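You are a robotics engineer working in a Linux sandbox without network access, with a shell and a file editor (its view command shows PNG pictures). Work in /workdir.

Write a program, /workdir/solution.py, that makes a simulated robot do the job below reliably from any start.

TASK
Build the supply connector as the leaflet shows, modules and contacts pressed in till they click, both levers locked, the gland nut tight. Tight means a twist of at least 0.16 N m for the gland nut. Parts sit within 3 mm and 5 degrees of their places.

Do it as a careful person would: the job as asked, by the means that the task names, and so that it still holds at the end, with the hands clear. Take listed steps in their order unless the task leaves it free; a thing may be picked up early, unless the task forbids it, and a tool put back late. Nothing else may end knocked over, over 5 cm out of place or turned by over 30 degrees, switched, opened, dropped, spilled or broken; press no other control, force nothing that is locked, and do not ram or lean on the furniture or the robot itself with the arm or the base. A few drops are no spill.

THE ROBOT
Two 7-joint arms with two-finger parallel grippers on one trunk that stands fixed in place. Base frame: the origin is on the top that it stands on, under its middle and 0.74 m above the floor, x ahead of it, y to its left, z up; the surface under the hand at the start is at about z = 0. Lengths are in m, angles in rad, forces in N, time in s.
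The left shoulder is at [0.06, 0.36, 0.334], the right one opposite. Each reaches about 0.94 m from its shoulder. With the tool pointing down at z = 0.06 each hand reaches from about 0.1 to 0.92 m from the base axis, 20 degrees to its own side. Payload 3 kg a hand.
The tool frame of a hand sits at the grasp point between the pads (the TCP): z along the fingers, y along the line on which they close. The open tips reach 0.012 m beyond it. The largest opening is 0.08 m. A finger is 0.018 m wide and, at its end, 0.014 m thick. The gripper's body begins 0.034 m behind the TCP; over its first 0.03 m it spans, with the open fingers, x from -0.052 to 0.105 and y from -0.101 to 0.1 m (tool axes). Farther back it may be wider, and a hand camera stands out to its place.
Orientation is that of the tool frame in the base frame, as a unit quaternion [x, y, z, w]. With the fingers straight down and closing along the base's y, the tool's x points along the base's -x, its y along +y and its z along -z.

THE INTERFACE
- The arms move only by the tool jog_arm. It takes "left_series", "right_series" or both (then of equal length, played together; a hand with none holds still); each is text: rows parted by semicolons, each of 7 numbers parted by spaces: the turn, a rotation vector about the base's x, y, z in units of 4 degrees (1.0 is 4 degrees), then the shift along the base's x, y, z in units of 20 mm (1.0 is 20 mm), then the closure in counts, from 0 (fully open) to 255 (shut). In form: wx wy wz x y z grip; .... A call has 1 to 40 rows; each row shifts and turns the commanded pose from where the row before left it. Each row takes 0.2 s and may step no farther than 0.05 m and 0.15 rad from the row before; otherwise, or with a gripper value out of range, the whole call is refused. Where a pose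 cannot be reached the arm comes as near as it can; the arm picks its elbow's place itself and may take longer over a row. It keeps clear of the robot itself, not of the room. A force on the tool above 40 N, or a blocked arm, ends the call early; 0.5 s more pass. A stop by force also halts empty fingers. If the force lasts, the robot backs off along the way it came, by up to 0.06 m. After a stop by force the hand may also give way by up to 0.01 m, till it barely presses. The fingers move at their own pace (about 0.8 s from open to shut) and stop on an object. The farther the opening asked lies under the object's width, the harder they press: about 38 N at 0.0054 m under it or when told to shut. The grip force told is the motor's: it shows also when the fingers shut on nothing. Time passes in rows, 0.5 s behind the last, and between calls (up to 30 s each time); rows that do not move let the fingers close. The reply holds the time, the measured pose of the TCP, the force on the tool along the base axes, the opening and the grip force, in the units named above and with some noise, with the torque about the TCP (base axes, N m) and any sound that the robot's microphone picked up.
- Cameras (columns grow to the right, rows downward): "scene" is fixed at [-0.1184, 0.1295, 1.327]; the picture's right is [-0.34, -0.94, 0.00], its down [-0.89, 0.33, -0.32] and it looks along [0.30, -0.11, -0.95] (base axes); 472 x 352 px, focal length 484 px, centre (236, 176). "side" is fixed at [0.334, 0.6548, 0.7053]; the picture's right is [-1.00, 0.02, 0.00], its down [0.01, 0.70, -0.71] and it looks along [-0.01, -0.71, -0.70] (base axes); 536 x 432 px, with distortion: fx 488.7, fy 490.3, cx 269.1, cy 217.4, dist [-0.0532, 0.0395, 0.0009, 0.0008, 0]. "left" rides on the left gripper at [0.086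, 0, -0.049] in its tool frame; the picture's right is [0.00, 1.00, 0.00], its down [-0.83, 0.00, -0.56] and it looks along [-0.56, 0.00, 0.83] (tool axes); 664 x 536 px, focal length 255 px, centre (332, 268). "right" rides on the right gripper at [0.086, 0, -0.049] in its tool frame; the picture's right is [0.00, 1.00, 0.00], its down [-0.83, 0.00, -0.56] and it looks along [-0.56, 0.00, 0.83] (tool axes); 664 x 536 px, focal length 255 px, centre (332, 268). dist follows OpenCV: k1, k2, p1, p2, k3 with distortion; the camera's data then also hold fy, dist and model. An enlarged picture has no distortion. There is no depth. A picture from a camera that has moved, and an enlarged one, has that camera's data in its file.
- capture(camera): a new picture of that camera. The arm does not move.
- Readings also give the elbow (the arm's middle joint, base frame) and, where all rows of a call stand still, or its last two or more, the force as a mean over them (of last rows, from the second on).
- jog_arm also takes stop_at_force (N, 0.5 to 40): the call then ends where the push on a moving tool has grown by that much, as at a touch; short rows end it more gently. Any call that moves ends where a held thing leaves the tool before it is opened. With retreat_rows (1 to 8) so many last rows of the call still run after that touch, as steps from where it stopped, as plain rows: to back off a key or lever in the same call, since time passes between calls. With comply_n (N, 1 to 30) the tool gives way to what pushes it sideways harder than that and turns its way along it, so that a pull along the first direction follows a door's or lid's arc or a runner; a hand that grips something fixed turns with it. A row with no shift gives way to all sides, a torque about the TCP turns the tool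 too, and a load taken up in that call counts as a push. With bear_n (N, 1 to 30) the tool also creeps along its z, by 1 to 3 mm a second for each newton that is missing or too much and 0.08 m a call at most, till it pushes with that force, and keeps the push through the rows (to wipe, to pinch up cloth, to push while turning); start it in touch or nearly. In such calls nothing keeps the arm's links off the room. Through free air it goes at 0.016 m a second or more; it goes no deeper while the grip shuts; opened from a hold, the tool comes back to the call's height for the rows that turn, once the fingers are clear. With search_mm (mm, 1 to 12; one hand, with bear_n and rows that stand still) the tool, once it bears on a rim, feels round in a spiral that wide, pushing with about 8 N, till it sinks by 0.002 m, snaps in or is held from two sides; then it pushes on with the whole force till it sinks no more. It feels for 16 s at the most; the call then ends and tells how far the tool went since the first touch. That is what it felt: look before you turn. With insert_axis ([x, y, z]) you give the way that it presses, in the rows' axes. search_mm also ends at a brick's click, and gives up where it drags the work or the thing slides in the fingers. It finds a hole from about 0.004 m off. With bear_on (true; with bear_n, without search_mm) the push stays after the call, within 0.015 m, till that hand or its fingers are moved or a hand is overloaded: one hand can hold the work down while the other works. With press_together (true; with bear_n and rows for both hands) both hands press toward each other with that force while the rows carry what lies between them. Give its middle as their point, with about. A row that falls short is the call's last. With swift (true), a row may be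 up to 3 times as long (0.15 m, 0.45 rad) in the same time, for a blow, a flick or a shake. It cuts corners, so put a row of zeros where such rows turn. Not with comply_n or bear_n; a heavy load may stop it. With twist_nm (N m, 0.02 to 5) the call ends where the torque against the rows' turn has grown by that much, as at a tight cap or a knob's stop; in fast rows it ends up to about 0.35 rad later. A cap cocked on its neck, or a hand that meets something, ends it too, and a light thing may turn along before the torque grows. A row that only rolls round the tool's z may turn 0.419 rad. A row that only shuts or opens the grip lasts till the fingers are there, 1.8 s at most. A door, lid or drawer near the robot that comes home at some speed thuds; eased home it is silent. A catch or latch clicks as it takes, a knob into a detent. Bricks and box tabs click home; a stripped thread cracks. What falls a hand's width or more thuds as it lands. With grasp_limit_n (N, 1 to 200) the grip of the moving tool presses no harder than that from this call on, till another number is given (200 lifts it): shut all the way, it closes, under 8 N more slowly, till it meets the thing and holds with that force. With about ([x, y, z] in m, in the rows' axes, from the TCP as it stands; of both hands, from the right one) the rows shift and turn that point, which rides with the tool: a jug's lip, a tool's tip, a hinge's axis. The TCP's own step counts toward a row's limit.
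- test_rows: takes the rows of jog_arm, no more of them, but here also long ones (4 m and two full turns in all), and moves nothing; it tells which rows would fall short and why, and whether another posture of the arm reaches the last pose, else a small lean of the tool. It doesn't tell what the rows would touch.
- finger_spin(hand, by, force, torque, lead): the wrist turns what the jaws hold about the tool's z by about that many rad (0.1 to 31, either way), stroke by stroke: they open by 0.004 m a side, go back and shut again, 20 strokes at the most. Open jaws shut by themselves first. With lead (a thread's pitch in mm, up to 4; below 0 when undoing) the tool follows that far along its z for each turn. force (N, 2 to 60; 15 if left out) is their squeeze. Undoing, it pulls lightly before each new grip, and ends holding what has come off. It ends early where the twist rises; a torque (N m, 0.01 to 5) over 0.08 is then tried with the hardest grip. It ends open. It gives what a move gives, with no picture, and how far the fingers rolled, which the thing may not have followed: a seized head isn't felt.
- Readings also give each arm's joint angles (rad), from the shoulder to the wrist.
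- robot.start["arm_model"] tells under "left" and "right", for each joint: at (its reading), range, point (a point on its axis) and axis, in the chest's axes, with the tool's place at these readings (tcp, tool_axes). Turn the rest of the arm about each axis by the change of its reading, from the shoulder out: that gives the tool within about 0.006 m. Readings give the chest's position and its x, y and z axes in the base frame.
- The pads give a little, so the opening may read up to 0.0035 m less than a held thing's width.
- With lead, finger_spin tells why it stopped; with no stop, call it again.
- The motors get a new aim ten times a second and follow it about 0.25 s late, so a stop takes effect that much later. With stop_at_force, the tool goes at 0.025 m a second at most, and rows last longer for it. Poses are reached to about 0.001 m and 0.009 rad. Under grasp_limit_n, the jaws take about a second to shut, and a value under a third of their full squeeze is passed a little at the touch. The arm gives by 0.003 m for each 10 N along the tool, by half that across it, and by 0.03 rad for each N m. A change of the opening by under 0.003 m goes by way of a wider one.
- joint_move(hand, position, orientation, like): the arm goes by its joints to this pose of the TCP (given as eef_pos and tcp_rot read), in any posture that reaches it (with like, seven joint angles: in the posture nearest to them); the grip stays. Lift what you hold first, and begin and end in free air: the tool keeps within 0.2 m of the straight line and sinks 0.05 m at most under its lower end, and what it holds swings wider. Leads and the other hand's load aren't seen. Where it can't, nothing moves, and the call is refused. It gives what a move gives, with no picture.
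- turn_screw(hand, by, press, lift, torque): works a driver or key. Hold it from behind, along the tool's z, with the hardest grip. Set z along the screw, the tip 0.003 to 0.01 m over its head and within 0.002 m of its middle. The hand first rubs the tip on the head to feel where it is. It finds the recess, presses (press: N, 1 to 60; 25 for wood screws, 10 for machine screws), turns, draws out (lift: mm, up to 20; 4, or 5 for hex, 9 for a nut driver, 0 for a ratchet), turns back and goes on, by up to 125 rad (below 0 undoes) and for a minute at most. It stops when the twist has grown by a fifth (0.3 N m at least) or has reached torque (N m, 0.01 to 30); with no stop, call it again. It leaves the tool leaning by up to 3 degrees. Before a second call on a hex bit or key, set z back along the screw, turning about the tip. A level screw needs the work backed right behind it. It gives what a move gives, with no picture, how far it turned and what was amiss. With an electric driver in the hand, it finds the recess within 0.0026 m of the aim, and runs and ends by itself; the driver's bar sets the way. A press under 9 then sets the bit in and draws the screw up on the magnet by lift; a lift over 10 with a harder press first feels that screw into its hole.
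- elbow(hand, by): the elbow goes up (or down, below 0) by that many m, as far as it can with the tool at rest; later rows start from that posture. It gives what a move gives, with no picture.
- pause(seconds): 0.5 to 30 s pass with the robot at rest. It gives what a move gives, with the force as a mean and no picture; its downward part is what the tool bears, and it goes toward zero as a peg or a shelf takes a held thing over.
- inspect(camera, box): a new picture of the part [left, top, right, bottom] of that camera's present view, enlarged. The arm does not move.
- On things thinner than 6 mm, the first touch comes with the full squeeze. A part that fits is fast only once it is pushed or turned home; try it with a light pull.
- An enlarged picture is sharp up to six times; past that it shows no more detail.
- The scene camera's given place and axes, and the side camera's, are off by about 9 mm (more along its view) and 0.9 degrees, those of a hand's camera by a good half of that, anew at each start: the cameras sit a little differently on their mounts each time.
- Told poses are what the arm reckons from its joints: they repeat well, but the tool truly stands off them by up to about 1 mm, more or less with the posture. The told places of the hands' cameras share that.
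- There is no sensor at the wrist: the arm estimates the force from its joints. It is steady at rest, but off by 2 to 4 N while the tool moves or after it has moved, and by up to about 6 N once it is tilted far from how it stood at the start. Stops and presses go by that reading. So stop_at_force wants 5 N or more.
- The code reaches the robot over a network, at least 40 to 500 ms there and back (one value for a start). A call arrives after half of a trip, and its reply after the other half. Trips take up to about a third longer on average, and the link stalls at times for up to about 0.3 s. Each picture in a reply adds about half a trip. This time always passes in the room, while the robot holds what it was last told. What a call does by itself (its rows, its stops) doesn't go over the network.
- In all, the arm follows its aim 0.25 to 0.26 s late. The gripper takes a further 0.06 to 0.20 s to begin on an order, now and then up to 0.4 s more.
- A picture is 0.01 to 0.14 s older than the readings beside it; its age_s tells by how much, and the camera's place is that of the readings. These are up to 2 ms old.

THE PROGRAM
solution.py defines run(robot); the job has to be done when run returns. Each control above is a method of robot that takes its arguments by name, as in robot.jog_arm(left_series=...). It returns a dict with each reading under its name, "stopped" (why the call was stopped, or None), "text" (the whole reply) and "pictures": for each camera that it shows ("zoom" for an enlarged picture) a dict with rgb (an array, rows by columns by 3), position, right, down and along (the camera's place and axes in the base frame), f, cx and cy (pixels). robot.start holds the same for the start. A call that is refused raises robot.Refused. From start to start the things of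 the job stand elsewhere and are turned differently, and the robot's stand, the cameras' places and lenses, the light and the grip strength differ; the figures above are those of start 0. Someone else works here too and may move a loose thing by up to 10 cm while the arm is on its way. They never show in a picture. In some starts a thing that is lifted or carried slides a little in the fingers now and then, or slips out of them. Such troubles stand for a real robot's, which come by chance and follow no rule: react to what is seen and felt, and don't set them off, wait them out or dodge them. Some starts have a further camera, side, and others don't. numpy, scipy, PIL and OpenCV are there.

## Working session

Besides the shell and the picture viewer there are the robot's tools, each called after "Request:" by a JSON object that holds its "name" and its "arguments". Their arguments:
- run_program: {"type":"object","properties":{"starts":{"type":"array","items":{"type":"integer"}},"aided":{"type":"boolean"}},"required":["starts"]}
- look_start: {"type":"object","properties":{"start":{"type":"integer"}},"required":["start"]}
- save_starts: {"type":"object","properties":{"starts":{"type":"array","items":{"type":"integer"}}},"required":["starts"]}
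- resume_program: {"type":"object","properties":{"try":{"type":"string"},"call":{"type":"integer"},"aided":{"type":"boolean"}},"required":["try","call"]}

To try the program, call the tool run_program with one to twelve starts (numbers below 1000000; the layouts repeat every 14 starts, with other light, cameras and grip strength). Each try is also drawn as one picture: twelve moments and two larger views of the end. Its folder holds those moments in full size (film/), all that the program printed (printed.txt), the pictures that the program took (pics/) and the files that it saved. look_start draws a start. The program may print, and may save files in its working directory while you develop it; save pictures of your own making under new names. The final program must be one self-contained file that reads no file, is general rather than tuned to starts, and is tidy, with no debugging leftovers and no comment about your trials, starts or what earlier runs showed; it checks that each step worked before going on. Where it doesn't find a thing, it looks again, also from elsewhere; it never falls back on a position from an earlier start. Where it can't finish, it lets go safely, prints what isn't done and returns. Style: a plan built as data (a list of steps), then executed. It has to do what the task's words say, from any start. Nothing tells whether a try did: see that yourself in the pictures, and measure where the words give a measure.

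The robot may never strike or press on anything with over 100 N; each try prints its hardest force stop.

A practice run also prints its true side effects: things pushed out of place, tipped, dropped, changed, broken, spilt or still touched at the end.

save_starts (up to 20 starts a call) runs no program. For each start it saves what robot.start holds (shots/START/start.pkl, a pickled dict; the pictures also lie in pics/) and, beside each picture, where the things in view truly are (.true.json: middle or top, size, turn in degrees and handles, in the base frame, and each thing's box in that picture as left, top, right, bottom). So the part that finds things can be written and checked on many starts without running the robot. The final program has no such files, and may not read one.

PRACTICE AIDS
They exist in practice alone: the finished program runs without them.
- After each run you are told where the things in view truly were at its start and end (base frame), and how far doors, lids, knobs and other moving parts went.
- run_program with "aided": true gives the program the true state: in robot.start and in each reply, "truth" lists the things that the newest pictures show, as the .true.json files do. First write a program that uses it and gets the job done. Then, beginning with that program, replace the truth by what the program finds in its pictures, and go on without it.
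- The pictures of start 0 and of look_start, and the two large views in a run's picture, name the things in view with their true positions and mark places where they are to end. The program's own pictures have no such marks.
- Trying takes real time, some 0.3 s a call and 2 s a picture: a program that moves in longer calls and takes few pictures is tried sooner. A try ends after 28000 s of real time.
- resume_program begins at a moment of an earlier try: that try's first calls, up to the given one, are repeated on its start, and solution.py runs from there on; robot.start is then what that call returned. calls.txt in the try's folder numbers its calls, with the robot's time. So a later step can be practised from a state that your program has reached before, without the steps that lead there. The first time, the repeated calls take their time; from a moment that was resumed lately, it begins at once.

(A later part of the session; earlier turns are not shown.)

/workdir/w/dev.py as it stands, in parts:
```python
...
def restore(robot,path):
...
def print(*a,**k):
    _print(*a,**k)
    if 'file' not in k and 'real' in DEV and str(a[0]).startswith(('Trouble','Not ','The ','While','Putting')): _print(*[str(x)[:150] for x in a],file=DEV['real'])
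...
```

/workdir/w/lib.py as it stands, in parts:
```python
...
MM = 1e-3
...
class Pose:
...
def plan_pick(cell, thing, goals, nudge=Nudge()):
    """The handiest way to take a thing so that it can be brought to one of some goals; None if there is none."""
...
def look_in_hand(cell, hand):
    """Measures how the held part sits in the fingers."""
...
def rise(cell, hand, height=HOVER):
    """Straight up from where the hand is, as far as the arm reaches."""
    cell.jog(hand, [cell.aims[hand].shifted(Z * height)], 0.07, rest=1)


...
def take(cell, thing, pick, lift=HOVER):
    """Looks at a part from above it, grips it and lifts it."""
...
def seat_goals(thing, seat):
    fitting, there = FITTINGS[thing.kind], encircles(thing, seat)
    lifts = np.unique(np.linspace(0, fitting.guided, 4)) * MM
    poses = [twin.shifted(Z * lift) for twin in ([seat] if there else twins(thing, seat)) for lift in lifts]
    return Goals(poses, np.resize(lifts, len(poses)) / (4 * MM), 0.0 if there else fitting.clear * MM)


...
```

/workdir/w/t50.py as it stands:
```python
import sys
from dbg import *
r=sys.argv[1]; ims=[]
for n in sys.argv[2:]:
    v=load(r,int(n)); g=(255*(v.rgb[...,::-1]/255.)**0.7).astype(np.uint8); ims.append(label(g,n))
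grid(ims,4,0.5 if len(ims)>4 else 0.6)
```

```bash
cd /workdir && cat src/c_parts.py | sed -n 1,185p
```

```text
# ------------------------------------------------------------------- parts
# Every part has its origin in the middle of its foot and the housing's axes
# when it is fitted: x across the housing, y along it towards the red key.

def outline(x, y, z):
    """The four level edges of a rectangle, in mm."""
    (x0, x1), (y0, y1) = (e if np.ndim(e) else (-e, e) for e in (x, y))
    corners = np.array([[x0, y0, z], [x1, y0, z], [x1, y1, z], [x0, y1, z]])
    return np.stack([corners, np.roll(corners, -1, 0)], 1) * MM


def uprights(lower, upper):
    return np.stack([lower[:, 0], upper[:, 0]], 1)


def cuboid(x, y, z):
    lower, upper = outline(x, y, z[0]), outline(x, y, z[1])
    return np.r_[lower, upper, uprights(lower, upper)]


def polygon(radius, z, sides=24, at=(0, 0), phase=0.0):
    angles = phase + np.arange(sides) * 2 * np.pi / sides
    corners = np.c_[at[0] + radius * np.cos(angles), at[1] + radius * np.sin(angles), np.full(sides, z)]
    return np.stack([corners, np.roll(corners, -1, 0)], 1) * MM


def walls(outer, inner, z):
    """Four boxes that enclose an opening; outer and inner are half sizes in mm."""
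    boxes = Solids()
    for sign in (-1, 1):
        boxes += block(sorted((sign * inner[0], sign * outer[0])), outer[1], z)
        boxes += block(outer[0], sorted((sign * inner[1], sign * outer[1])), z)
    return boxes


@dataclass
class Shape:
    solids: Solids
    edges: np.ndarray
    barrels: tuple = ()     # (radius, z0, z1) in mm of round walls, whose outline depends on the view
    symmetry: int = 2       # how many turns about z leave it the same; 0 for round

    def __post_init__(self):
        corners = self.edges.reshape(-1, 3)
        self.middle = (corners.min(0) + corners.max(0)) / 2
        self.radius = np.linalg.norm(corners - self.middle, axis=1).max()
        points = np.concatenate([np.linspace(a, b, int(np.linalg.norm(b - a) / 0.015) + 2) for a, b in self.edges])
        self.skin = points[np.unique(np.round(points / (8 * MM)), axis=0, return_index=True)[1]]

    def narrowed(self, share):
        scale = np.array([share, 1, 1])
        solids = Solids((Pose(pose.p * scale), half * scale, False) for pose, half, _ in self.solids.items)
        return Shape(solids, self.edges * scale)

    def lines(self, eye):
        """The edges and the outlines of the round walls as seen from a point, in the part's own axes."""
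        lines = [self.edges]
        for radius, *heights in self.barrels:
            spread = np.arccos(min(1, radius * MM / max(np.hypot(*eye[:2]), MM)))
            for angle in np.arctan2(eye[1], eye[0]) + np.array([-spread, spread]):
                lines.append(np.array([[[radius * np.cos(angle), radius * np.sin(angle), z] for z in heights]]) * MM)
        return np.concatenate(lines)


MODULES = ("beige module", "blue module", "black module", "green module", "orange module", "white module")
POCKET_PITCH = 20.6 * MM
HOLE_OFFSET = 7.5 * MM


# Columns, rows and radius (mm) of the holes in each module's top.
HOLES = dict(zip(MODULES, ((6, 3, 0.9), (3, 1, 2.5), (2, 1, 5.0), (4, 2, 1.15), (3, 2, 1.55), (2, 1, 3.05))))


def hole_centres(columns, rows):
    return [(26.6 * ((column + 0.5) / columns - 0.5), 14.6 * ((row + 0.5) / rows - 0.5))
            for column, row in product(range(columns), range(rows))]


def module_shape(columns=0, rows=0, bore=0.0):
    edges = [cuboid(15, 9, (0.7, 35.4)), outline(14.4, 8.4, 36)]
    edges += [polygon(bore, 36.1, 8, centre) for centre in hole_centres(columns, rows)]
    return Shape(block(15, 9, (0, 35.4)) + block(14.4, 8.4, (0, 36)), np.concatenate(edges))


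def frame_shape():
    solids = walls((19.3, 64.8), (15.3, 60.8), (0, 16.5)) + block(19.3, 64.8, (0, 3))
    solids += walls((19.3, 64.8), (16.8, 62.3), (0, 18)) + block((-19.3, 0), (64, 72.8), (0, 18))
    edges = [cuboid(19.3, 64.8, (0, 18)), outline(16.7, 62.3, 18), cuboid((-19.3, -0.2), (64.8, 72.8), (0, 18))]
    for y in np.arange(-2, 3) * POCKET_PITCH / MM:
        solids += block(19.3, (y - 1, y + 1), (0, 16.4))
        edges.append(outline(15.3, (y - 1, y + 1), 16.2)[::2])
    return Shape(solids, np.concatenate(edges), symmetry=1)


def housing_shape():
    solids = block(58.8, 133.8, (0, 10)) + block(60, 135, (0, 8)) + block(29, 82.6, (0, 34))
    solids += block(27, 80.6, (0, 36)) + block(22, 75, (36, 40)) + walls((23, 76.6), (20, 73.6), (36, 47.6))
    solids += block((1, 20), (65.6, 73.6), (36, 47.6)) + block(20, (-73.6, -65.6), (36, 47.6))
    edges = [outline(58.8, 133.8, 10), outline(60, 135, 0.5), outline(29, 82.6, 10), outline(29, 82.6, 34),
             outline(27, 80.6, 36), outline(23, 76.6, 47.4), outline(20, (-65.6, 73.6), 47.4),
             outline((1, 20), (65.6, 73.6), 47.5)]
    edges += [outline((-51.2, -42.4), (y - 8.7, y + 8.7), 10.1) for y in (np.arange(6) - 2.5) * 20.6]
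    edges += [polygon(4.3, 10.7, 8, (x, y)) for x in (-48, 48) for y in (-120.3, 120.3)]
    return Shape(solids, np.concatenate(edges), symmetry=1)


def nut_shape():
    lower, upper = polygon(19.63, 0, 6, phase=30 * DEG), polygon(19.63, 14, 6, phase=30 * DEG)
    solids = post(16.4, (0, 22)) + post(14.5, (0, 25)) + post(11, (0, 26))
    for sixth in range(3):
        solids += block(17, 9.8, (0, 14)).placed(Pose(R=rot(Z, sixth * 60 * DEG)))
    edges = np.r_[lower, upper, uprights(lower, upper), polygon(15.2, 24.5), polygon(6, 26, 16)]
    return Shape(solids, edges, ((16.6, 14, 21),), 6)


def hood_shape():
    solids = block(27.7, 81.2, (0, 62.6)) + block(25.2, 78.7, (0, 66)) + post(13.9, (66, 80))
    solids += block(35, (57, 63), (13, 19)) + block(35, (-63, -57), (13, 19))
    edges = np.r_[cuboid(27.7, 81.2, (0, 62.8)), outline(24.7, 78.2, 66), polygon(13.9, 80), polygon(11, 80)]
    return Shape(solids, edges, ((13.9, 67, 79),))


def rack_shape():
    solids, edges = block(20, 45, (0, 5)), [cuboid(20, 45, (0, 4.5))]
    for y in (-22, 22):
        solids += (walls((9, 9), (5.4, 5.4), (0, 17)) + block(9, 9, (0, 6))).placed(Pose(Y * y * MM))
        edges += [outline(9, (y - 9, y + 9), 17), outline(5.4, (y - 5.4, y + 5.4), 17)]
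    return Shape(solids, np.concatenate(edges))


def leaflet_shape():
    sheet = Pose(R=rot(Y, 26.8 * DEG))
    lines = [[[0, -210, z], [0, 210, z]] for z in (0, 99, 188, 297)]
    lines += [[[0, y, 0], [0, y, 275]] for y in (-210, -100, 0, 100, 210)]
    board = block((0, 10), 210, (5.1, 46)) + block((0, 90), 210, (46, 297))
    solids = board.placed(sheet) + block((125, 195), 210, (0, 250))
    return Shape(solids, sheet(np.array(lines) * MM), symmetry=1)


LEVERS = {"left lever": 0.0, "right lever": np.pi}
LEVER_TRAVEL = 48 * DEG
LEVER_WIDTH = 67 * MM
ROLLER = Pose([0, 58 * MM, 3 * MM], rot(Y, 90 * DEG))


def lever_shape():
    """A locking lever, in the axes of the roller that is its handle."""
    arms = Solids()
    for x in ((29, 33.5), (-33.5, -29)):
        arms += block(x, (-6, 60), 7) + block(x, (0, 38), 4.5).placed(Pose([0, 52 * MM, 4 * MM], rot(X, 134 * DEG)))
    return Shape(post(5.8, (-30, 30)) + arms.placed(ROLLER.inv()), np.r_[polygon(5.8, -29, 8), polygon(5.8, 29, 8)],
                 ((5.8, -28, 28),), 1)


def lever_pose(name, angle):
    """A lever in the housing's axes, raised from its open position by an angle."""
    return Pose(R=rot(Z, LEVERS[name])) * Pose([0, 60 * MM, 23 * MM], rot(X, angle)) * ROLLER


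SHAPES = {
    "housing": housing_shape(),
    "lever": lever_shape(),
    "frame": frame_shape(),
    "module": module_shape(),
    **{name: module_shape(*holes) for name, holes in HOLES.items() if name != "black module"},
    "black module": Shape(block(15, 9, (0, 36)), np.r_[cuboid(15, 9, (1, 36)), outline((2, 13), 5.5, 36),
                                                        outline((-13, -2), 5.5, 36)]),
    "contact": Shape(post(5.5, (16, 33.2)) + post(4.5, (16, 34)) + post(4, (1, 16)) + post(2.8, (0, 16)),
                     np.r_[polygon(3.65, 34, 12), polygon(5.5, 33, 16), polygon(5.5, 16, 16), polygon(4, 1.2, 12)],
                     ((5.5, 16, 33), (4, 1.2, 16)), 0),
    "gasket": Shape(walls((28.6, 82.1), (23.4, 76.9), (0, 6)),
                    np.r_[cuboid(28.6, 82.1, (0, 6)), outline(23.4, 76.9, 4.6), outline(23.4, 76.9, 1.4)]),
    "hood": hood_shape(),
    "plug": Shape(post(9.4, (0, 23.5)), np.r_[polygon(9.4, 1.2), polygon(9.4, 22.6), polygon(8, 24)],
                  ((9.4, 2, 22),), 0),
    "nut": nut_shape(),
    "rack": rack_shape(),
    "rest": Shape(block(40, (47, 57), (0, 10)) + block(40, (-57, -47), (0, 10)) + block(6, 47, (0, 4)),
                  np.r_[cuboid(40, (47, 57), (0, 9.5)), cuboid(40, (-57, -47), (0, 9.5)), outline(6, 47, 4)[1::2]]),
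    "tray": Shape(block(75, 115, (0, 4)) + walls((75, 115), (71, 111), (0, 12)),
                  np.r_[cuboid(75, 115, (0, 12)), outline(71, 111, 12), outline(71, 111, 4)]),
    "leaflet": leaflet_shape(),
}
```

```bash
cd /workdir && sed -n 1,45p runs/050_start88/calls.log | cut -c1-330; sed -n 120,143p src/b_kin.py; cd w && python t50.py 050_start88 125 126 127
```

```text
STATE 14_0 call 369
===== the gasket on the housing 0 step 14 cpu 0 rss 100
pick gasket ('right', '[ 0.   10.91  9.88] yaw 90.00 tilt 165.00', 73, np.float64(6.2), Nudge(skew=0.0, offset=0.0, leeway=0.0))
370 t=530.8 joint_move left {} p [577.5   0.1 496.6] F [-2.8, -2.2, 0.1] open 14.9 g 0.1 q [0.623, -0.061, -0.007, 1.883, -0.052, 0.833, 0.646] drift 0.11 
371 t=533.2 joint_move left {} p [535.6 359.5 846. ] F [-2.1, -4.3, 2.0] open 14.9 g 0.0 q [0.002, -0.449, 0.002, 1.6, -0.007, 1.0, 0.005] drift 0.01 
372 t=535.1 jog_arm right {'right_series': 1, 'grasp_limit_n': 200} p [ 534.2 -360.1  846.2] F [-0.3, -0.4, -3.2] open 73.5 g 0.0  
373 t=537.1 joint_move right {} p [ 625.9 -543.9  686.6] F [1.1, -0.9, -1.6] open 73.5 g 0.0 q [-0.124, -0.281, -0.119, 1.855, -0.59, 0.679, -0.073] drift 0.01 
374 t=538.7 joint_move right {} p [ 628.2 -650.1  480.8] F [0.5, -2.0, -0.7] open 73.5 g 0.2 q [-0.3, -0.106, -0.183, 2.107, -1.203, 0.354, -0.127] drift 0.06 
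375 t=540.2 joint_move right {} p [ 519.  -663.   239.7] F [2.6, -1.0, -0.3] open 73.5 g 0.0 q [-0.419, 0.065, -0.298, 2.356, -1.799, 0.054, -0.19] drift 0.07 
376 t=541.8 joint_move right {} p [ 292.7 -569.7   78.8] F [0.9, 0.0, 0.5] open 73.5 g 0.0 q [-0.489, 0.239, -0.469, 2.602, -2.41, -0.267, -0.244] drift 0.02 
377 t=542.8 joint_move right {} p [ 224.9 -611.1   49.3] F [0.0, 0.3, 1.5] open 73.5 g 0.0 q [-0.499, 0.323, -0.576, 2.604, -2.536, -0.154, -0.307] drift 0.10 
378 t=544.0 joint_move right {} p [ 182.7 -502.9   73.1] F [-0.8, -0.6, 1.0] open 73.5 g 0.1 q [-0.443, 0.337, -0.63, 2.697, -2.632, -0.483, -0.377] drift 0.05 
379 t=544.0 inspect right {'box': [147, 84, 503, 371]} p [ 182.7 -502.9   73.1] F [-0.8, -0.6, 1.0] open 73.5 g 0.1  
     view 125
loose gasket [ 172.69 -478.84   10.65] yaw -157.81 tilt 0.00 moved [-0.2  0.8  0.6] 0.72 258
380 t=545.7 jog_arm right {'right_series': 5} p [ 180.7 -498.    58.1] F [0.9, 1.3, 1.6] open 73.5 g 0.0  
381 t=548.3 jog_arm right {'right_series': 10, 'stop_at_force': 8} p [ 176.5 -488.5   21.2] F [-1.2, 0.9, 0.7] open 73.5 g 0.0  
382 t=551.5 jog_arm right {'right_series': 1, 'grasp_limit_n': 2} p [ 176.5 -488.5   21.2] F [-1.5, 1.5, 1.1] open 43.6 g 1.1  
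383 t=553.1 pause right {'seconds': 1.0} p [ 176.5 -488.5   21.2] F [-1.6, 1.7, 1.3] open 32.7 g 5.8  
384 t=554.6 pause right {'seconds': 1.0} p [ 176.5 -488.5   21.2] F [-1.5, 1.5, 1.3] open 29.1 g 12.6  
385 t=556.2 pause right {'seconds': 1.0} p [ 176.5 -488.5   21.2] F [-1.2, 1.5, 1.4] open 33.4 g 5.3  
386 t=557.8 pause right {'seconds': 1.0} p [ 176.5 -488.5   21.2] F [-1.2, 1.7, 1.3] open 33.5 g 5.0  
gripped 33.5 [-0.3073  0.4391  0.6736]
387 t=559.3 jog_arm right {'right_series': 5} p [ 176.6 -488.5   76.6] F [-2.0, 2.5, 0.3] open 33.5 g 4.9  
388 t=559.3 inspect right {'box': [84, 75, 546, 448]} p [ 176.6 -488.5   76.6] F [-2.0, 2.5, 0.3] open 33.5 g 4.9  
     view 126
held gasket moved [ 2.9  0.1 15.3] [ 0.6 25.   0.1] 0.40 84

Trouble with the gasket on the housing: the gasket does not sit in the fingers as it should
389 t=561.5 jog_arm right {'right_series': 5} p [ 176.8 -488.1  119.4] F [-0.8, -0.9, 0.7] open 34.0 g 4.7  right hand out of reach, approached as far as the arm can: row 4 (row 4: joint 5, 6 at its end (1 is at the shoulder); short by 0.007 m and 0.0 rad)
390 t=562.8 pause right {'seconds': 0.8} p [ 176.8 -488.1  119.2] F [-0.8, -0.7, 0.4] open 33.9 g 5.0  
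pick gasket ('right', '[  0. -20.  14.] yaw 90.00 tilt 180.00', 73, np.float64(12.7), Nudge(skew=0.0, offset=0.0, leeway=0.0))
pick gasket ('right', '[  0. -20.  14.] yaw 90.00 tilt 180.00', 73, np.float64(13.6), Nudge(skew=0.0, offset=0.0, leeway=0.0))
pick gasket ('left', '[  0. -20.  14.] yaw 90.00 tilt 180.00', 73, np.float64(10.1), Nudge(skew=0.0, offset=0.0, leeway=0.0))
pick gasket ('left', '[  0. -20.  14.] yaw 90.00 tilt 180.00', 73, np.float64(9.9), Nudge(skew=0.0, offset=0.0, leeway=0.0))
EXC 391 joint_move it found no way there; nothing moved
EXC from [-0.211, 0.147, -0.794, 2.744, -2.862, -0.572, -0.086] to [0.033, 0.008, -0.481, 2.387, -2.155, -0.179, -0.017]  feet links ['335@0', '379@0', '228@0', '169@0'] hand 79@0 stand links ['316@29', '423@29', '530@29', '505@0'] hand 439@0 other 460@25 self {(0, 5): '77@0', (0, 6): '65@0', (1, 4): '109@0', (1, 5): '140@0', (1
391 t=571.6 joint_move right {} p [ 361.7 -516.   141.9] F [-0.2, 0.3, 1.8] open 23.6 g 0.0 q [-0.091, 0.093, -0.634, 2.555, -2.525, -0.387, -0.033] drift 0.02 stopped (right hand): the held thing left the tool; the commanded pose is now the measured one
392 t=572.9 pause right {'seconds': 0.8} p [ 361.9 -515.9  141.6] F [-0.3, 0.6, 0.9] open 0.0 g 0.0  
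While clearing the right hand: the gasket slipped out of the fingers
393 t=574.5 jog_arm right {'right_series': 5} p [ 362.3 -516.3  190.2] F [0.0, -0.1, 0.8] open 0.0 g 0.0  
STATE 14_1 call 393
===== the gasket on the housing 1 step 14 cpu 14 rss 130
394 t=577.0 joint_move right {} p [ 499.6 -533.6  302.7] F [1.0, -0.7, -0.8] open 0.0 g 0.1 q [0.066, -0.368, -0.562, 2.656, -1.663, 0.244, 0.199] drift 0.02 
395 t=579.4 joint_move right {} p [ 371.  -487.5  274. ] F [-1.5, 1.2, 2.0] open 0.0 g 0.1 q [0.138, -0.705, -0.506, 2.815, -0.501, 0.983, 0.049] drift 0.01 

def carried(spheres, p, R):
    """Centres of spheres that ride on frames p (..., 3), R (..., 3, 3)."""
    return p[..., None, :] + spheres[:, :3] @ np.swapaxes(R, -1, -2)


def arm_spheres(frames):
    """Centres (..., n, 3) of the spheres round an arm's links and, roughly, its hand."""
    return np.concatenate([carried(spheres, p, R) for spheres, (p, R) in zip(LINK_SPHERES, frames)], -2)


def arm_feet():
    feet = Solids()
    for side in (360, -360):
        feet += post(70, (0, 60), (60, side)) + post(60, (0, 145), (60, side))
        feet += block((-95, 82), (side - 95, side + 95), (0, 20))
        feet += block((-85, 30), (side - 65, side + 65), (0, 85))
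    return feet


FEET = arm_feet()
COLUMNS = post(70, (50, 330), (60, 360)) + post(70, (50, 330), (60, -360))     # the robot keeps its hands off these
STAND = (post(48, (0, 90)) + block((-110, 69), 26, (84, 108))
         + Solids([(Pose([-0.085, 0, 0.51], rot(Y, -0.19)), np.array([0.016, 0.016, 0.42]), True)]))
```

View /workdir/w/v.png

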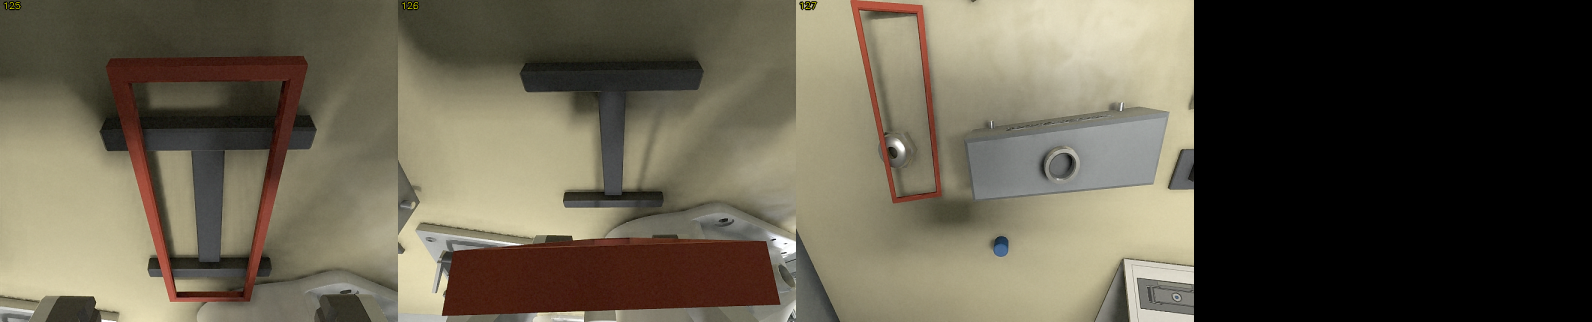

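```bash
cd /workdir/w && cat mkr.py build.sh tail.py; cut -c1-200 r.py | head -30; cat dev.py | cut -c1-220
```

```text
"mkr.py RUN:TAG:END ... -> driver that resumes whichever state fits"
import sys,glob,pickle
rows=[]
for a in sys.argv[1:]:
    r,tag,end=a.split(':'); d=sorted(glob.glob(f'/workdir/runs/{r}*'))[-1]; p=f'{d}/s{tag}.pkl'
    s=pickle.load(open(p,'rb')); rows.append((p,int(tag.split('_')[0]),int(end),s[3]['left_joint angles']+s[3]['right_joint angles'],s[3]['clock'])); print(d.split('/')[-1],'call',s[1])
open('/workdir/w/r.py','w').write(f'''ROWS={rows!r}
def run(robot):
    p,a,b,q,t=min(ROWS,key=lambda r:abs(r[4]-robot.start['clock']))
    execute(restore(robot,p), PLAN[a:b])
''')
#!/bin/bash
# build.sh            -> w/lib.py
# build.sh final      -> solution.py without hooks
# build.sh dev [file] -> solution.py with hooks (and a driver)
cd /workdir; cat src/[a-z]_*.py > w/lib.py
if [ "$1" = final ]; then grep -v '^ *DEBUG(' w/lib.py > solution.py; fi
if [ "$1" = dev ]; then cat w/lib.py w/dev.py $2 w/tail.py > solution.py; fi
cat >> w/lib.py <<'F'

DEBUG=print
def show(P): return '%s yaw %.2f tilt %.2f'%(np.round(P.p*1e3,2),np.arctan2(P.R[1,0],P.R[0,0])/DEG,np.arccos(np.clip(P.R[2,2],-1,1))/DEG)
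F


_run=run
def run(robot):
    real=sys.stdout; sys.stdout=DEV['log']
    DEV['real']=real
    try: _run(robot); print('END',file=DEV['log'])
    except Exception as e:
        traceback.print_exc(file=DEV['log']); print('CRASH',repr(e)[:200],file=real)
    finally:
        DEV['log'].flush(); sys.stdout=real
ROWS=[('/workdir/runs/048_start93/s13_0.pkl', 13, 14, [0.557, -0.052, 0.532, 2.632, 0.045, 0.557, -0.513, -0.003, -0.45, 0.003, 1.6, -0.003, 1.0, 0.002], 510.7), ('/workdir/runs/048_start88/s14_0.pkl'
def run(robot):
    p,a,b,q,t=min(ROWS,key=lambda r:abs(r[4]-robot.start['clock']))
    execute(restore(robot,p), PLAN[a:b])


# ===== development hooks =====
import pickle, time, traceback, sys
np.set_printoptions(precision=4,suppress=True,linewidth=200)
def short(r): return ' | '.join(l for l in r['text'].split('\n') if not l.startswith(('left_','right_','chest','clock','left joints allow','right joints allow')))
def show(P): return '%s yaw %.2f tilt %.2f'%(np.round(P.p*1e3,2),np.arctan2(P.R[1,0],P.R[0,0])/DEG,np.arccos(np.clip(P.R[2,2],-1,1))/DEG)
DEBUG=print
DEV=dict(n=0,calls=0,log=open('calls.log','w'),tag='',truth={})
def gaps(cell,h,q):
    c=arm_spheres(link_frames(h,q)); T=tool_frames(h,q); o=HANDS[1-HANDS.index(h)]; oc=arm_spheres(link_frames(o,cell.joints(o)))
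    f=lambda a:'%d@%d'%(a.min()*1e3,a.argmin()); out=''
    for nm,S in (('feet',FEET),('stand',STAND)):
        d=S.distance(c)-LINK_RADII
        out+=' %s links %s hand %s'%(nm,[f(d[:,LINK_OF==k].min(1)) for k in range(2,6)],f((S.distance(carried(HAND_SPHERES,*T))-HAND_SPHERES[:,3]).min(1)))
    g=lambda i,j:f(sphere_gap(c[:,LINK_OF==i],LINK_RADII[LINK_OF==i],c[:,LINK_OF==j],LINK_RADII[LINK_OF==j]))
    return out+' other '+f(sphere_gap(c[:,LINK_OF>0],LINK_RADII[LINK_OF>0],oc,LINK_RADII))+' self %s'%{(i,j):g(i,j) for i,j in ((0,5),(0,6),(1,4),(1,5),(1,6),(2,6),(4,6))}+' room '+f(joint_room(q))
_ask=Cell.ask
def ask(self,control,**k):
    DEV['calls']+=1
    h=k.get('hand') or k.get('camera') or ('left' if 'left_series' in k else 'right')
    try: r=_ask(self,control,**k)
    except Exception as e:
        print('EXC',DEV['calls'],control,e,file=DEV['log'],flush=True); DEV['calls']-=1
        if control=='joint_move': print('EXC from',self.joints(h).tolist(),'to',np.round(k['like'],3).tolist(),gaps(self,h,np.linspace(self.joints(h),k['like'],30)),file=DEV['log'],flush=True)
        raise
    o={a:(len(b.split(';')) if a.endswith('series') else b) for a,b in k.items() if a not in('position','orientation','like','hand','camera')}
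    if h in HANDS:
        print(DEV['calls'],'t=%.1f'%r['clock'],control,h,o,'p',np.round(self.tool(h).p*1e3,1),'F',r[h+'_contact_force'],'open %.1f'%(r[h+'_opening']*1e3),'g',r[h+'_grasp_force'],('q %s drift %.2f'%(r[h+'_joint angles'],n
    if r.get('truth'): DEV['truth']=r['truth']
    return r
Cell.ask=ask
_look=Cell.look
def look(self,hand,box=None):
    v=_look(self,hand,box); DEV['n']+=1; v.id=DEV['n']
    pic=self.now['pictures'][hand if box is None else 'zoom']
    pickle.dump(dict(png=cv2.imencode('.png',v.rgb)[1],pic={a:b for a,b in pic.items() if a!='rgb'},hand=hand,mount=(self.mounts[hand].p,self.mounts[hand].R),
        blinds=[(p.p,p.R,h,r) for p,h,r in v.blinds.items],tool=(self.tool(hand).p,self.tool(hand).R),opening=self.opening(hand),call=DEV['calls'],truth=self.now.get('truth'),
        things={n:(t.kind,t.pose.p,t.pose.R,t.fitted) for n,t in self.things.items()},
        load=self.loads[hand] and (self.loads[hand][0].name,self.loads[hand][1].p,self.loads[hand][1].R),caller=[f.name for f in traceback.extract_stack()[-5:-1]]),open('v%03d.pkl'%DEV['n'],'wb'))
    print('     view',DEV['n'],file=DEV['log'],flush=True)
    return v
Cell.look=look
def dump(cell,tag):
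    d={k:v for k,v in cell.__dict__.items() if k not in('robot','now')}
    def enc(x):
        if isinstance(x,Pose): return ('Pose',x.p,x.R)
        if isinstance(x,Thing): return ('Thing',{k:enc(v) for k,v in x.__dict__.items()})
        if isinstance(x,dict): return {k:enc(v) for k,v in x.items()}
        if isinstance(x,tuple): return ('tuple',[enc(v) for v in x])
        return x
    pickle.dump((enc(d),DEV['calls'],DEV['n'],{k:v for k,v in cell.now.items() if k!='pictures'},cell.robot.start['pictures']),open(f's{tag}.pkl','wb')); _print('STATE',tag,'call',DEV['calls'])
def restore(robot,path):
    d,DEV['calls'],DEV['n'],now,pics=pickle.load(open(path,'rb'))
    def dec(x):
        if isinstance(x,dict): return {k:dec(v) for k,v in x.items()}
        if isinstance(x,tuple):
            if x[0]=='Pose': return Pose(x[1],x[2])
            if x[0]=='Thing': return Thing(**dec(x[1]))
            return tuple(dec(v) for v in x[1])
        return x
    robot.start.update({**now,**robot.start,'pictures':pics})
    cell=Cell(robot); cell.__dict__.update(dec(d))
    for h,l in cell.loads.items():
        if l: cell.loads[h]=cell.things[l[0].name],l[1]
    return cell
def from_truth(cell,robot):
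    LAY=pickle.load(open('/workdir/w/layouts.pkl','rb'))
    for k,L in LAY.items():
        c=[t['centre'] for t in robot.start['truth'] if t['name']=='connector leaflet'][0]
        a,p,R=L['leaflet']
        if np.linalg.norm((p+R@[.0965,0,0]-c)[:2])<.003: break
    print('layout',k)
    for n,(a,p,R) in L.items():
        n={'contact':'first contact','contact2':'second contact'}.get(n,n); cell.things[n]=Thing(n,a,Pose(p,R),a in('housing','leaflet'))
    cell.searching=False; cell.set_housing(cell.housing)
def checkpoint(cell,step):
    n=[s.title for s in PLAN].index(step.title)
    dump(cell,'%d_%d'%(n,cell.tries)); import resource; return 'step %d cpu %d rss %d'%(n,time.process_time(),resource.getrusage(0).ru_maxrss/1024)
_print=print
def print(*a,**k):
    _print(*a,**k)
    if 'file' not in k and 'real' in DEV and str(a[0]).startswith(('Trouble','Not ','The ','While','Putting')): _print(*[str(x)[:150] for x in a],file=DEV['real'])
DEBUG=_print
```

```bash
cd /workdir/w && cat > x1.py <<'E'
def run(robot):
    cell=restore(robot,'/workdir/runs/048_start88/s14_0.pkl')
    thing=cell.things['gasket']; thing.seat=cell.housing*Pose(Z*36*MM)
    pick=plan_pick(cell,thing,seat_goals(thing,thing.seat)); hand=pick.hand
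    def lk():
        try: look_in_hand(cell,hand)
        except Trouble as t: print('..',t)
    try: take(cell,thing,pick,0.001)
    except Trouble as t: print('..',t)
    for k in range(6):
        rise(cell,hand,0.004); lk()
    for k in range(3):
        rise(cell,hand,0.01); lk()
E
./build.sh dev w/x1.py
```

```text
(no output)
```

Request:
{"name": "resume_program", "arguments": {"try": "048_start88", "call": 369}}

```text
start 88: the program ran to its end; ended at 565 s after 35 calls; force stops 0; side effects: x1 gasket is still touched; picture: runs/051_start88/film.png
truly, at the start (base frame, m): module frame middle [0.369, -0.101, 0.009], turned -91.0 degrees; red gasket middle [0.172, -0.479, 0.013], turned -68.0 degrees; connector hood middle [0.334, -0.439, 0.04], turned -90.0 degrees; blue gland plug middle [0.458, -0.492, 0.012], turned -54.0 degrees; beige signal module middle [0.434, -0.099, 0.018], turned 38.0 degrees; blue air module middle [0.125, 0.072, 0.018], turned -143.0 degrees; black power module middle [0.246, 0.065, 0.022], turned -122.0 degrees; green data module middle [0.141, 0.277, 0.018], turned -26.0 degrees; orange motor module middle [0.061, -0.087, 0.018], turned -17.0 degrees; white coax module middle [0.374, 0.039, 0.018], turned 42.0 degrees; power contact middle [0.424, -0.285, 0.017], turned -178.0 degrees; power contact middle [0.142, -0.195, 0.017], turned 102.0 degrees; gland nut middle [0.342, -0.605, 0.013], turned 174.0 degrees; connector leaflet middle [0.599, -0.138, 0.133], turned -97.0 degrees; contact rack middle [0.37, -0.265, 0.009], turned -90.0 degrees
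truly, at the end (base frame, m): module frame middle [0.256, -0.176, 0.049], turned -90.0 degrees; red gasket middle [0.173, -0.48, 0.062], turned -68.0 degrees; connector hood middle [0.334, -0.439, 0.04], turned -90.0 degrees; blue gland plug middle [0.458, -0.492, 0.012], turned -54.0 degrees; beige signal module middle [0.256, -0.129, 0.061], turned 90.0 degrees; blue air module middle [0.256, -0.15, 0.061], turned -90.0 degrees; black power module middle [0.256, -0.17, 0.061], turned 90.0 degrees; green data module middle [0.256, -0.191, 0.061], turned -91.0 degrees; orange motor module middle [0.256, -0.211, 0.061], turned 90.0 degrees; white coax module middle [0.256, -0.232, 0.061], turned -89.0 degrees; power contact middle [0.249, -0.17, 0.08], turned -163.0 degrees; power contact middle [0.263, -0.17, 0.08], turned 42.0 degrees; gland nut middle [0.342, -0.605, 0.013], turned 174.0 degrees; gasket rest middle [0.174, -0.479, 0.005], turned -68.0 degrees; right locking lever middle [0.255, -0.283, 0.027], turned to 48.0 degrees (shut 0.0, open 48.0); contact rack middle [0.37, -0.265, 0.009], turned -90.0 degrees
truly, parts that move: left locking lever turns from 0 (shut) to 48 (open) degrees: 48 at the start, 48 to 48 on the way, 48 at the end; right locking lever turns from 0 (shut) to 48 (open) degrees: 48 at the start, 48 to 48 on the way, 48 at the end
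```

```bash
cd /workdir && grep -v "view\|inspect" runs/051_start88/calls.log | sed -n 11,60p | cut -c1-200; cd w; python t50.py 051_start88 126 127 128 129 130 131 132 135
```

```text
loose gasket [ 172.83 -479.21   10.79] yaw -157.82 tilt 0.00 moved [-0.1  0.4  0.8] 0.70 258
380 t=545.1 jog_arm right {'right_series': 4} p [ 180.2 -498.5   57.9] F [-0.1, 0.4, 1.4] open 73.5 g 0.0  
381 t=547.6 jog_arm right {'right_series': 10, 'stop_at_force': 8} p [ 176.5 -488.4   21.1] F [0.2, -0.3, 1.2] open 73.5 g 0.1  
382 t=550.4 jog_arm right {'right_series': 1, 'grasp_limit_n': 2} p [ 177.2 -488.6   21.3] F [0.2, 0.3, 2.4] open 44.3 g 0.6  
383 t=551.9 pause right {'seconds': 1.0} p [ 177.3 -488.6   21.3] F [-0.3, -0.1, 3.8] open 35.7 g 3.3  
384 t=553.5 pause right {'seconds': 1.0} p [ 177.2 -488.6   21.3] F [0.1, 0.4, 2.7] open 35.7 g 3.1  
gripped 35.7 [0.2509 0.7083 0.6269]
385 t=554.5 jog_arm right {'right_series': 2} p [ 177.2 -488.7   22.2] F [0.0, 0.0, 1.8] open 35.7 g 3.9  
held gasket moved [-0.2 -0.7  1.5] [-0.1  0.1  0.2] 0.60 215
387 t=555.6 jog_arm right {'right_series': 2} p [ 177.1 -488.7   26.1] F [1.3, -0.6, -0.1] open 35.7 g 3.8  
held gasket moved [-0.  0. -0.] [-0. -0. -0.] 0.59 216
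389 t=556.8 jog_arm right {'right_series': 2} p [ 177.2 -488.7   30.1] F [-1.4, 0.6, 1.6] open 35.7 g 3.4  
held gasket moved [0. 0. 0.] [ 0.2  0.  -0. ] 0.59 217
391 t=557.9 jog_arm right {'right_series': 2} p [ 177.  -488.7   34.4] F [-1.8, 2.0, 0.2] open 35.7 g 3.7  
held gasket moved [-0. -0.  0.] [-0. -0.  0.] 0.57 216
393 t=559.0 jog_arm right {'right_series': 2} p [ 177.  -488.6   38.1] F [-1.6, 2.8, 0.9] open 35.7 g 3.4  
held gasket moved [-0.  0. -0.] [ 0. -0. -0.] 0.57 216
395 t=560.2 jog_arm right {'right_series': 2} p [ 176.8 -488.7   42.3] F [-1.6, 1.4, 0.1] open 35.7 g 3.8  
held gasket moved [0.1 0.  0.2] [ 0.1  1.3 -0. ] 0.57 211
397 t=561.3 jog_arm right {'right_series': 2} p [ 176.7 -488.7   45.7] F [-2.0, 2.2, 0.8] open 35.7 g 3.5  
held gasket moved [ 0.2 -0.   0.6] [-0.1  2.4  0.1] 0.62 183
399 t=562.4 jog_arm right {'right_series': 2} p [ 176.7 -488.9   56.4] F [-1.3, 0.3, 1.6] open 35.7 g 3.5  
held gasket moved [ 0.6 -0.1  1.2] [ 1.   6.9 -0.3] 0.55 163
401 t=563.7 jog_arm right {'right_series': 2} p [ 176.7 -488.7   66.2] F [-2.5, 1.0, 0.6] open 35.7 g 3.5  
held gasket moved [ 1.  -0.7  1. ] [-0.   6.7  0.2] 0.60 133
403 t=565.0 jog_arm right {'right_series': 2} p [ 176.8 -488.9   75.7] F [0.7, 1.9, -0.9] open 35.7 g 3.6  
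held gasket moved [-0.   0.7 10. ] [-0.2  6.   0.3] 0.53 79
END
```

View /workdir/w/v.png

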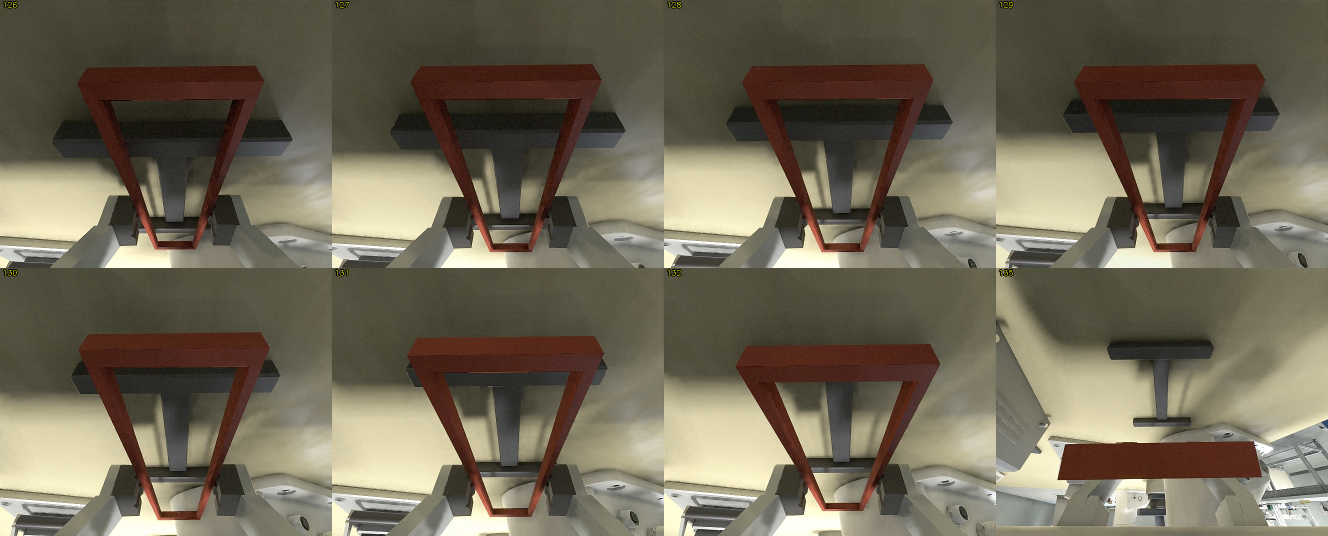

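```bash
cd /workdir && grep -n -A3 '"gasket": \[(X, 57.2' runs/048_start88/solution.py; cat src/e_paths.py; cat w/ed.py
```

```text
1708:    "gasket": [(X, 57.2, spots([0], range(-20, 21, 10), (9.5, 10.5), lambda x, y, z: abs(y) / 10 + z - 9.5)),
1709-               (Y, 5.2, spots((-10, 0, 10), (-79.5, 79.5), [10.5], lambda x, y, z: 3 + abs(x) / 10)),
1710-               (X, 5.2, spots((-26, 26), (-30, 0, 30), [10.5], lambda x, y, z: 3 + abs(y) / 30))],
1711-    "hood": [(X, 55.4, spots([0], range(-36, 37, 12), [52], lambda x, y, z: abs(y) / 10)),


# ------------------------------------------------------------------- paths

JOINT_WEIGHT = np.array([1.0, 1.0, 0.8, 1.0, 0.5, 0.5, 0.3])
ROOMY = 0.03


def sphere_gap(a, radii_a, b, radii_b):
    """Smallest gap between two sets of spheres, for each of a number of postures."""
    squares = (a ** 2).sum(-1)[..., None] + (b ** 2).sum(-1)[..., None, :] - 2 * a @ np.swapaxes(b, -1, -2)
    return (np.sqrt(np.maximum(squares, 0)) - radii_a[:, None] - radii_b).min((-1, -2))


class Space:
    """What one arm has to keep clear of. A slack is the room left beyond the safety margin, up to ROOMY."""

    def __init__(self, hand, things, other_arm, opening, load=None):
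        self.hand, self.other_arm, self.opening = hand, other_arm, opening
        self.things = things
        self.load = np.zeros((0, 4)) if load is None else load

    def solid_slack(self, solids, centres, radii, margin):
        return (solids.distance(centres, radii.max(initial=0) + margin + ROOMY) - radii - margin).min(-1, initial=ROOMY)

    def tool_rules(self, opening=None, leeway=0.0):
        """Solids, the spheres on the hand that keep off them, and the margin between the two."""
        fingers = finger_spheres(self.opening if opening is None else opening)
        whole = np.r_[HAND_SPHERES, fingers]
        return ((COLUMNS, whole, 34 * MM - leeway), (self.things, np.r_[fingers, self.load], 0.7 * MM),
                (self.things, HAND_SPHERES, max(3 * MM - leeway, -MM)), (FEET + STAND, np.r_[whole, self.load], 6 * MM))

    def tool_slack(self, p, R, opening=None, leeway=0.0):
        """The slack of the hand at some poses; where it is below zero, it is not reckoned to the end."""
        slack = np.full(p.shape[:-1], ROOMY)
        R = np.broadcast_to(R, slack.shape + (3, 3))
        for solids, spheres, margin in self.tool_rules(opening, leeway):
            rows = slack > 0
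            there = self.solid_slack(solids, carried(spheres, p[rows], R[rows]), spheres[:, 3], margin)
            slack[rows] = np.minimum(slack[rows], there)
        return slack

    def arm_slacks(self, q):
        centres = arm_spheres(link_frames(self.hand, q))
        links, outer, moving = (LINK_OF > 0) & (LINK_OF < 6), (LINK_OF > 1) & (LINK_OF < 6), LINK_OF > 0
        inner, far = LINK_OF < 2, LINK_OF > 3
        return [self.solid_slack(self.things, centres[:, links], LINK_RADII[links], 22 * MM),
                self.solid_slack(STAND, centres[:, outer], LINK_RADII[outer], 30 * MM),
                self.solid_slack(FEET, centres[:, outer], LINK_RADII[outer], 40 * MM),
                sphere_gap(centres[:, moving], LINK_RADII[moving], self.other_arm, LINK_RADII) - 40 * MM,
                sphere_gap(centres[:, inner], LINK_RADII[inner], centres[:, far], LINK_RADII[far]) - 27 * MM,
                (joint_room(q) - 0.04) * 0.2]

    def slacks(self, q):
        """For each posture (rows), its slack by each of the rules for the arm and the hand."""
        p, R = tool_frames(self.hand, q)
        of_hand = [self.solid_slack(solids, carried(spheres, p, R), spheres[:, 3], margin)
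                   for solids, spheres, margin in self.tool_rules()]
        return np.stack(self.arm_slacks(q) + of_hand, 1)

    def postures_along(self, poses):
        """Postures at the last of some poses from which straight moves pass through them all, and their slack."""
        q = postures(self.hand, poses[0], 60)
        slack = np.full(len(q), ROOMY)
        for pose in [poses[0], *stages(poses)]:
            if len(q):
                before, (q, arrived) = q, follow(self.hand, q, pose)
                calm = (0.35 - np.abs(q - before).max(1)) * 0.2     # near a singular posture, the joints race
                slack = np.minimum.reduce([slack, calm, *self.arm_slacks(q)])
                q, slack = q[arrived & (slack > 0)], slack[arrived & (slack > 0)]
        return q, slack


def between(a, b, share):
    return Pose(a.p + (b.p - a.p) * share, turn(turn_of(b.R @ a.R.T) * share) @ a.R)


def stages(poses, shift=0.04, angle=0.3):
    """Closely spaced poses along straight moves through some poses, without the first."""
    for a, b in zip(poses, poses[1:]):
        count = int(np.ceil(max(np.divide(a.gap(b), (shift, angle)).max(), 1)))
        yield from (between(a, b, (k + 1) / count) for k in range(count))


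def travel(a, b):
    return np.linalg.norm((a - b) * JOINT_WEIGHT, axis=-1)


def find_path(space, start, goals, headroom, tries=40):
    """Postures that lead by straight joint moves from the start to one of the goals, or None.

    Trees grow from both ends until they meet. The tool rises at most by the headroom above the higher end.
    """
    ends = np.r_[[start], goals]
    end_slacks = space.slacks(ends) - MM
    highest = tool_frames(space.hand, ends)[0][:, 2].max()
    ceiling = max(min(highest + headroom, 0.6), highest + 0.04)

    def free_part(a, b):
        q = np.linspace(a, b, int(np.abs(b - a).max() / 0.03) + 2)
        wanted = np.minimum((end_slacks + 0.025 * travel(q[:, None], ends)[..., None]).min(1), 0.6 * ROOMY)
        free = (space.slacks(q) >= wanted).all(1) & (tool_frames(space.hand, q)[0][:, 2] < ceiling)
        return (b, True) if free.all() else (q[max(free.argmin() - 3, 0)], False)

    def shortened(path):
        last = next(k for k in range(len(path) - 1, 0, -1) if k == 1 or free_part(path[0], path[k])[1])
        return [path[last]] + (shortened(path[last:]) if last < len(path) - 1 else [])

    for goal in goals:
        if free_part(start, goal)[1]:
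            return [goal]
    trees = [[[start]], [[goal] for goal in goals]]
    random = np.random.default_rng(tries)
    for attempt in range(tries):
        goal = goals[random.integers(len(goals))]
        aim = start + (goal - start) * random.uniform(0.2, 0.8)
        aim = np.clip(aim + random.normal(0, 0.1 + attempt / 120, 7) / JOINT_WEIGHT ** 0.5, JOINT_LOW, JOINT_HIGH)
        if attempt % 3 < 2:
            p, R = tool_frames(space.hand, aim)
            lifted = Pose([*p[:2], min(ceiling - 0.03, random.uniform(0.15, 0.45))], R)
            aim = np.clip(follow(space.hand, aim[None], lifted)[0][0], JOINT_LOW + 0.15, JOINT_HIGH - 0.15)
        grown = {}
        for side in (attempt % 2, 1 - attempt % 2):
            branch = min(trees[side], key=lambda path: travel(path[-1], aim))
            aim, met = free_part(branch[-1], aim)
            grown[side] = branch + [aim]
            trees[side].append(grown[side])
        if met:
            return shortened(grown[0] + grown[1][-2::-1])
    return None


def gentle_legs(hand, a, b):
    """Splits a joint move until the tool stays close to the straight line of each leg."""
    p = tool_frames(hand, np.linspace(a, b, 11))[0]
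    bulge = np.linalg.norm(p - np.linspace(p[0], p[-1], 11), axis=1).max()
    if bulge < 0.06 and p[:, 2].min() > p[[0, -1], 2].min() - 0.02 and np.abs(b - a).max() < 1.6:
        return [b]
    return gentle_legs(hand, a, (a + b) / 2) + gentle_legs(hand, (a + b) / 2, b)
def sub(p,a,b,n=1):
    p='/workdir/src/'+p; s=open(p).read(); assert s.count(a)>=1,(p,a); open(p,'w').write(s.replace(a,b) if n==0 else s.replace(a,b,n))
def cut(p,a,b,new):
    p='/workdir/src/'+p; s=open(p).read(); i=s.index(a); j=s.index(b,i+1) if b else len(s); open(p,'w').write(s[:i]+new+s[j:])
```

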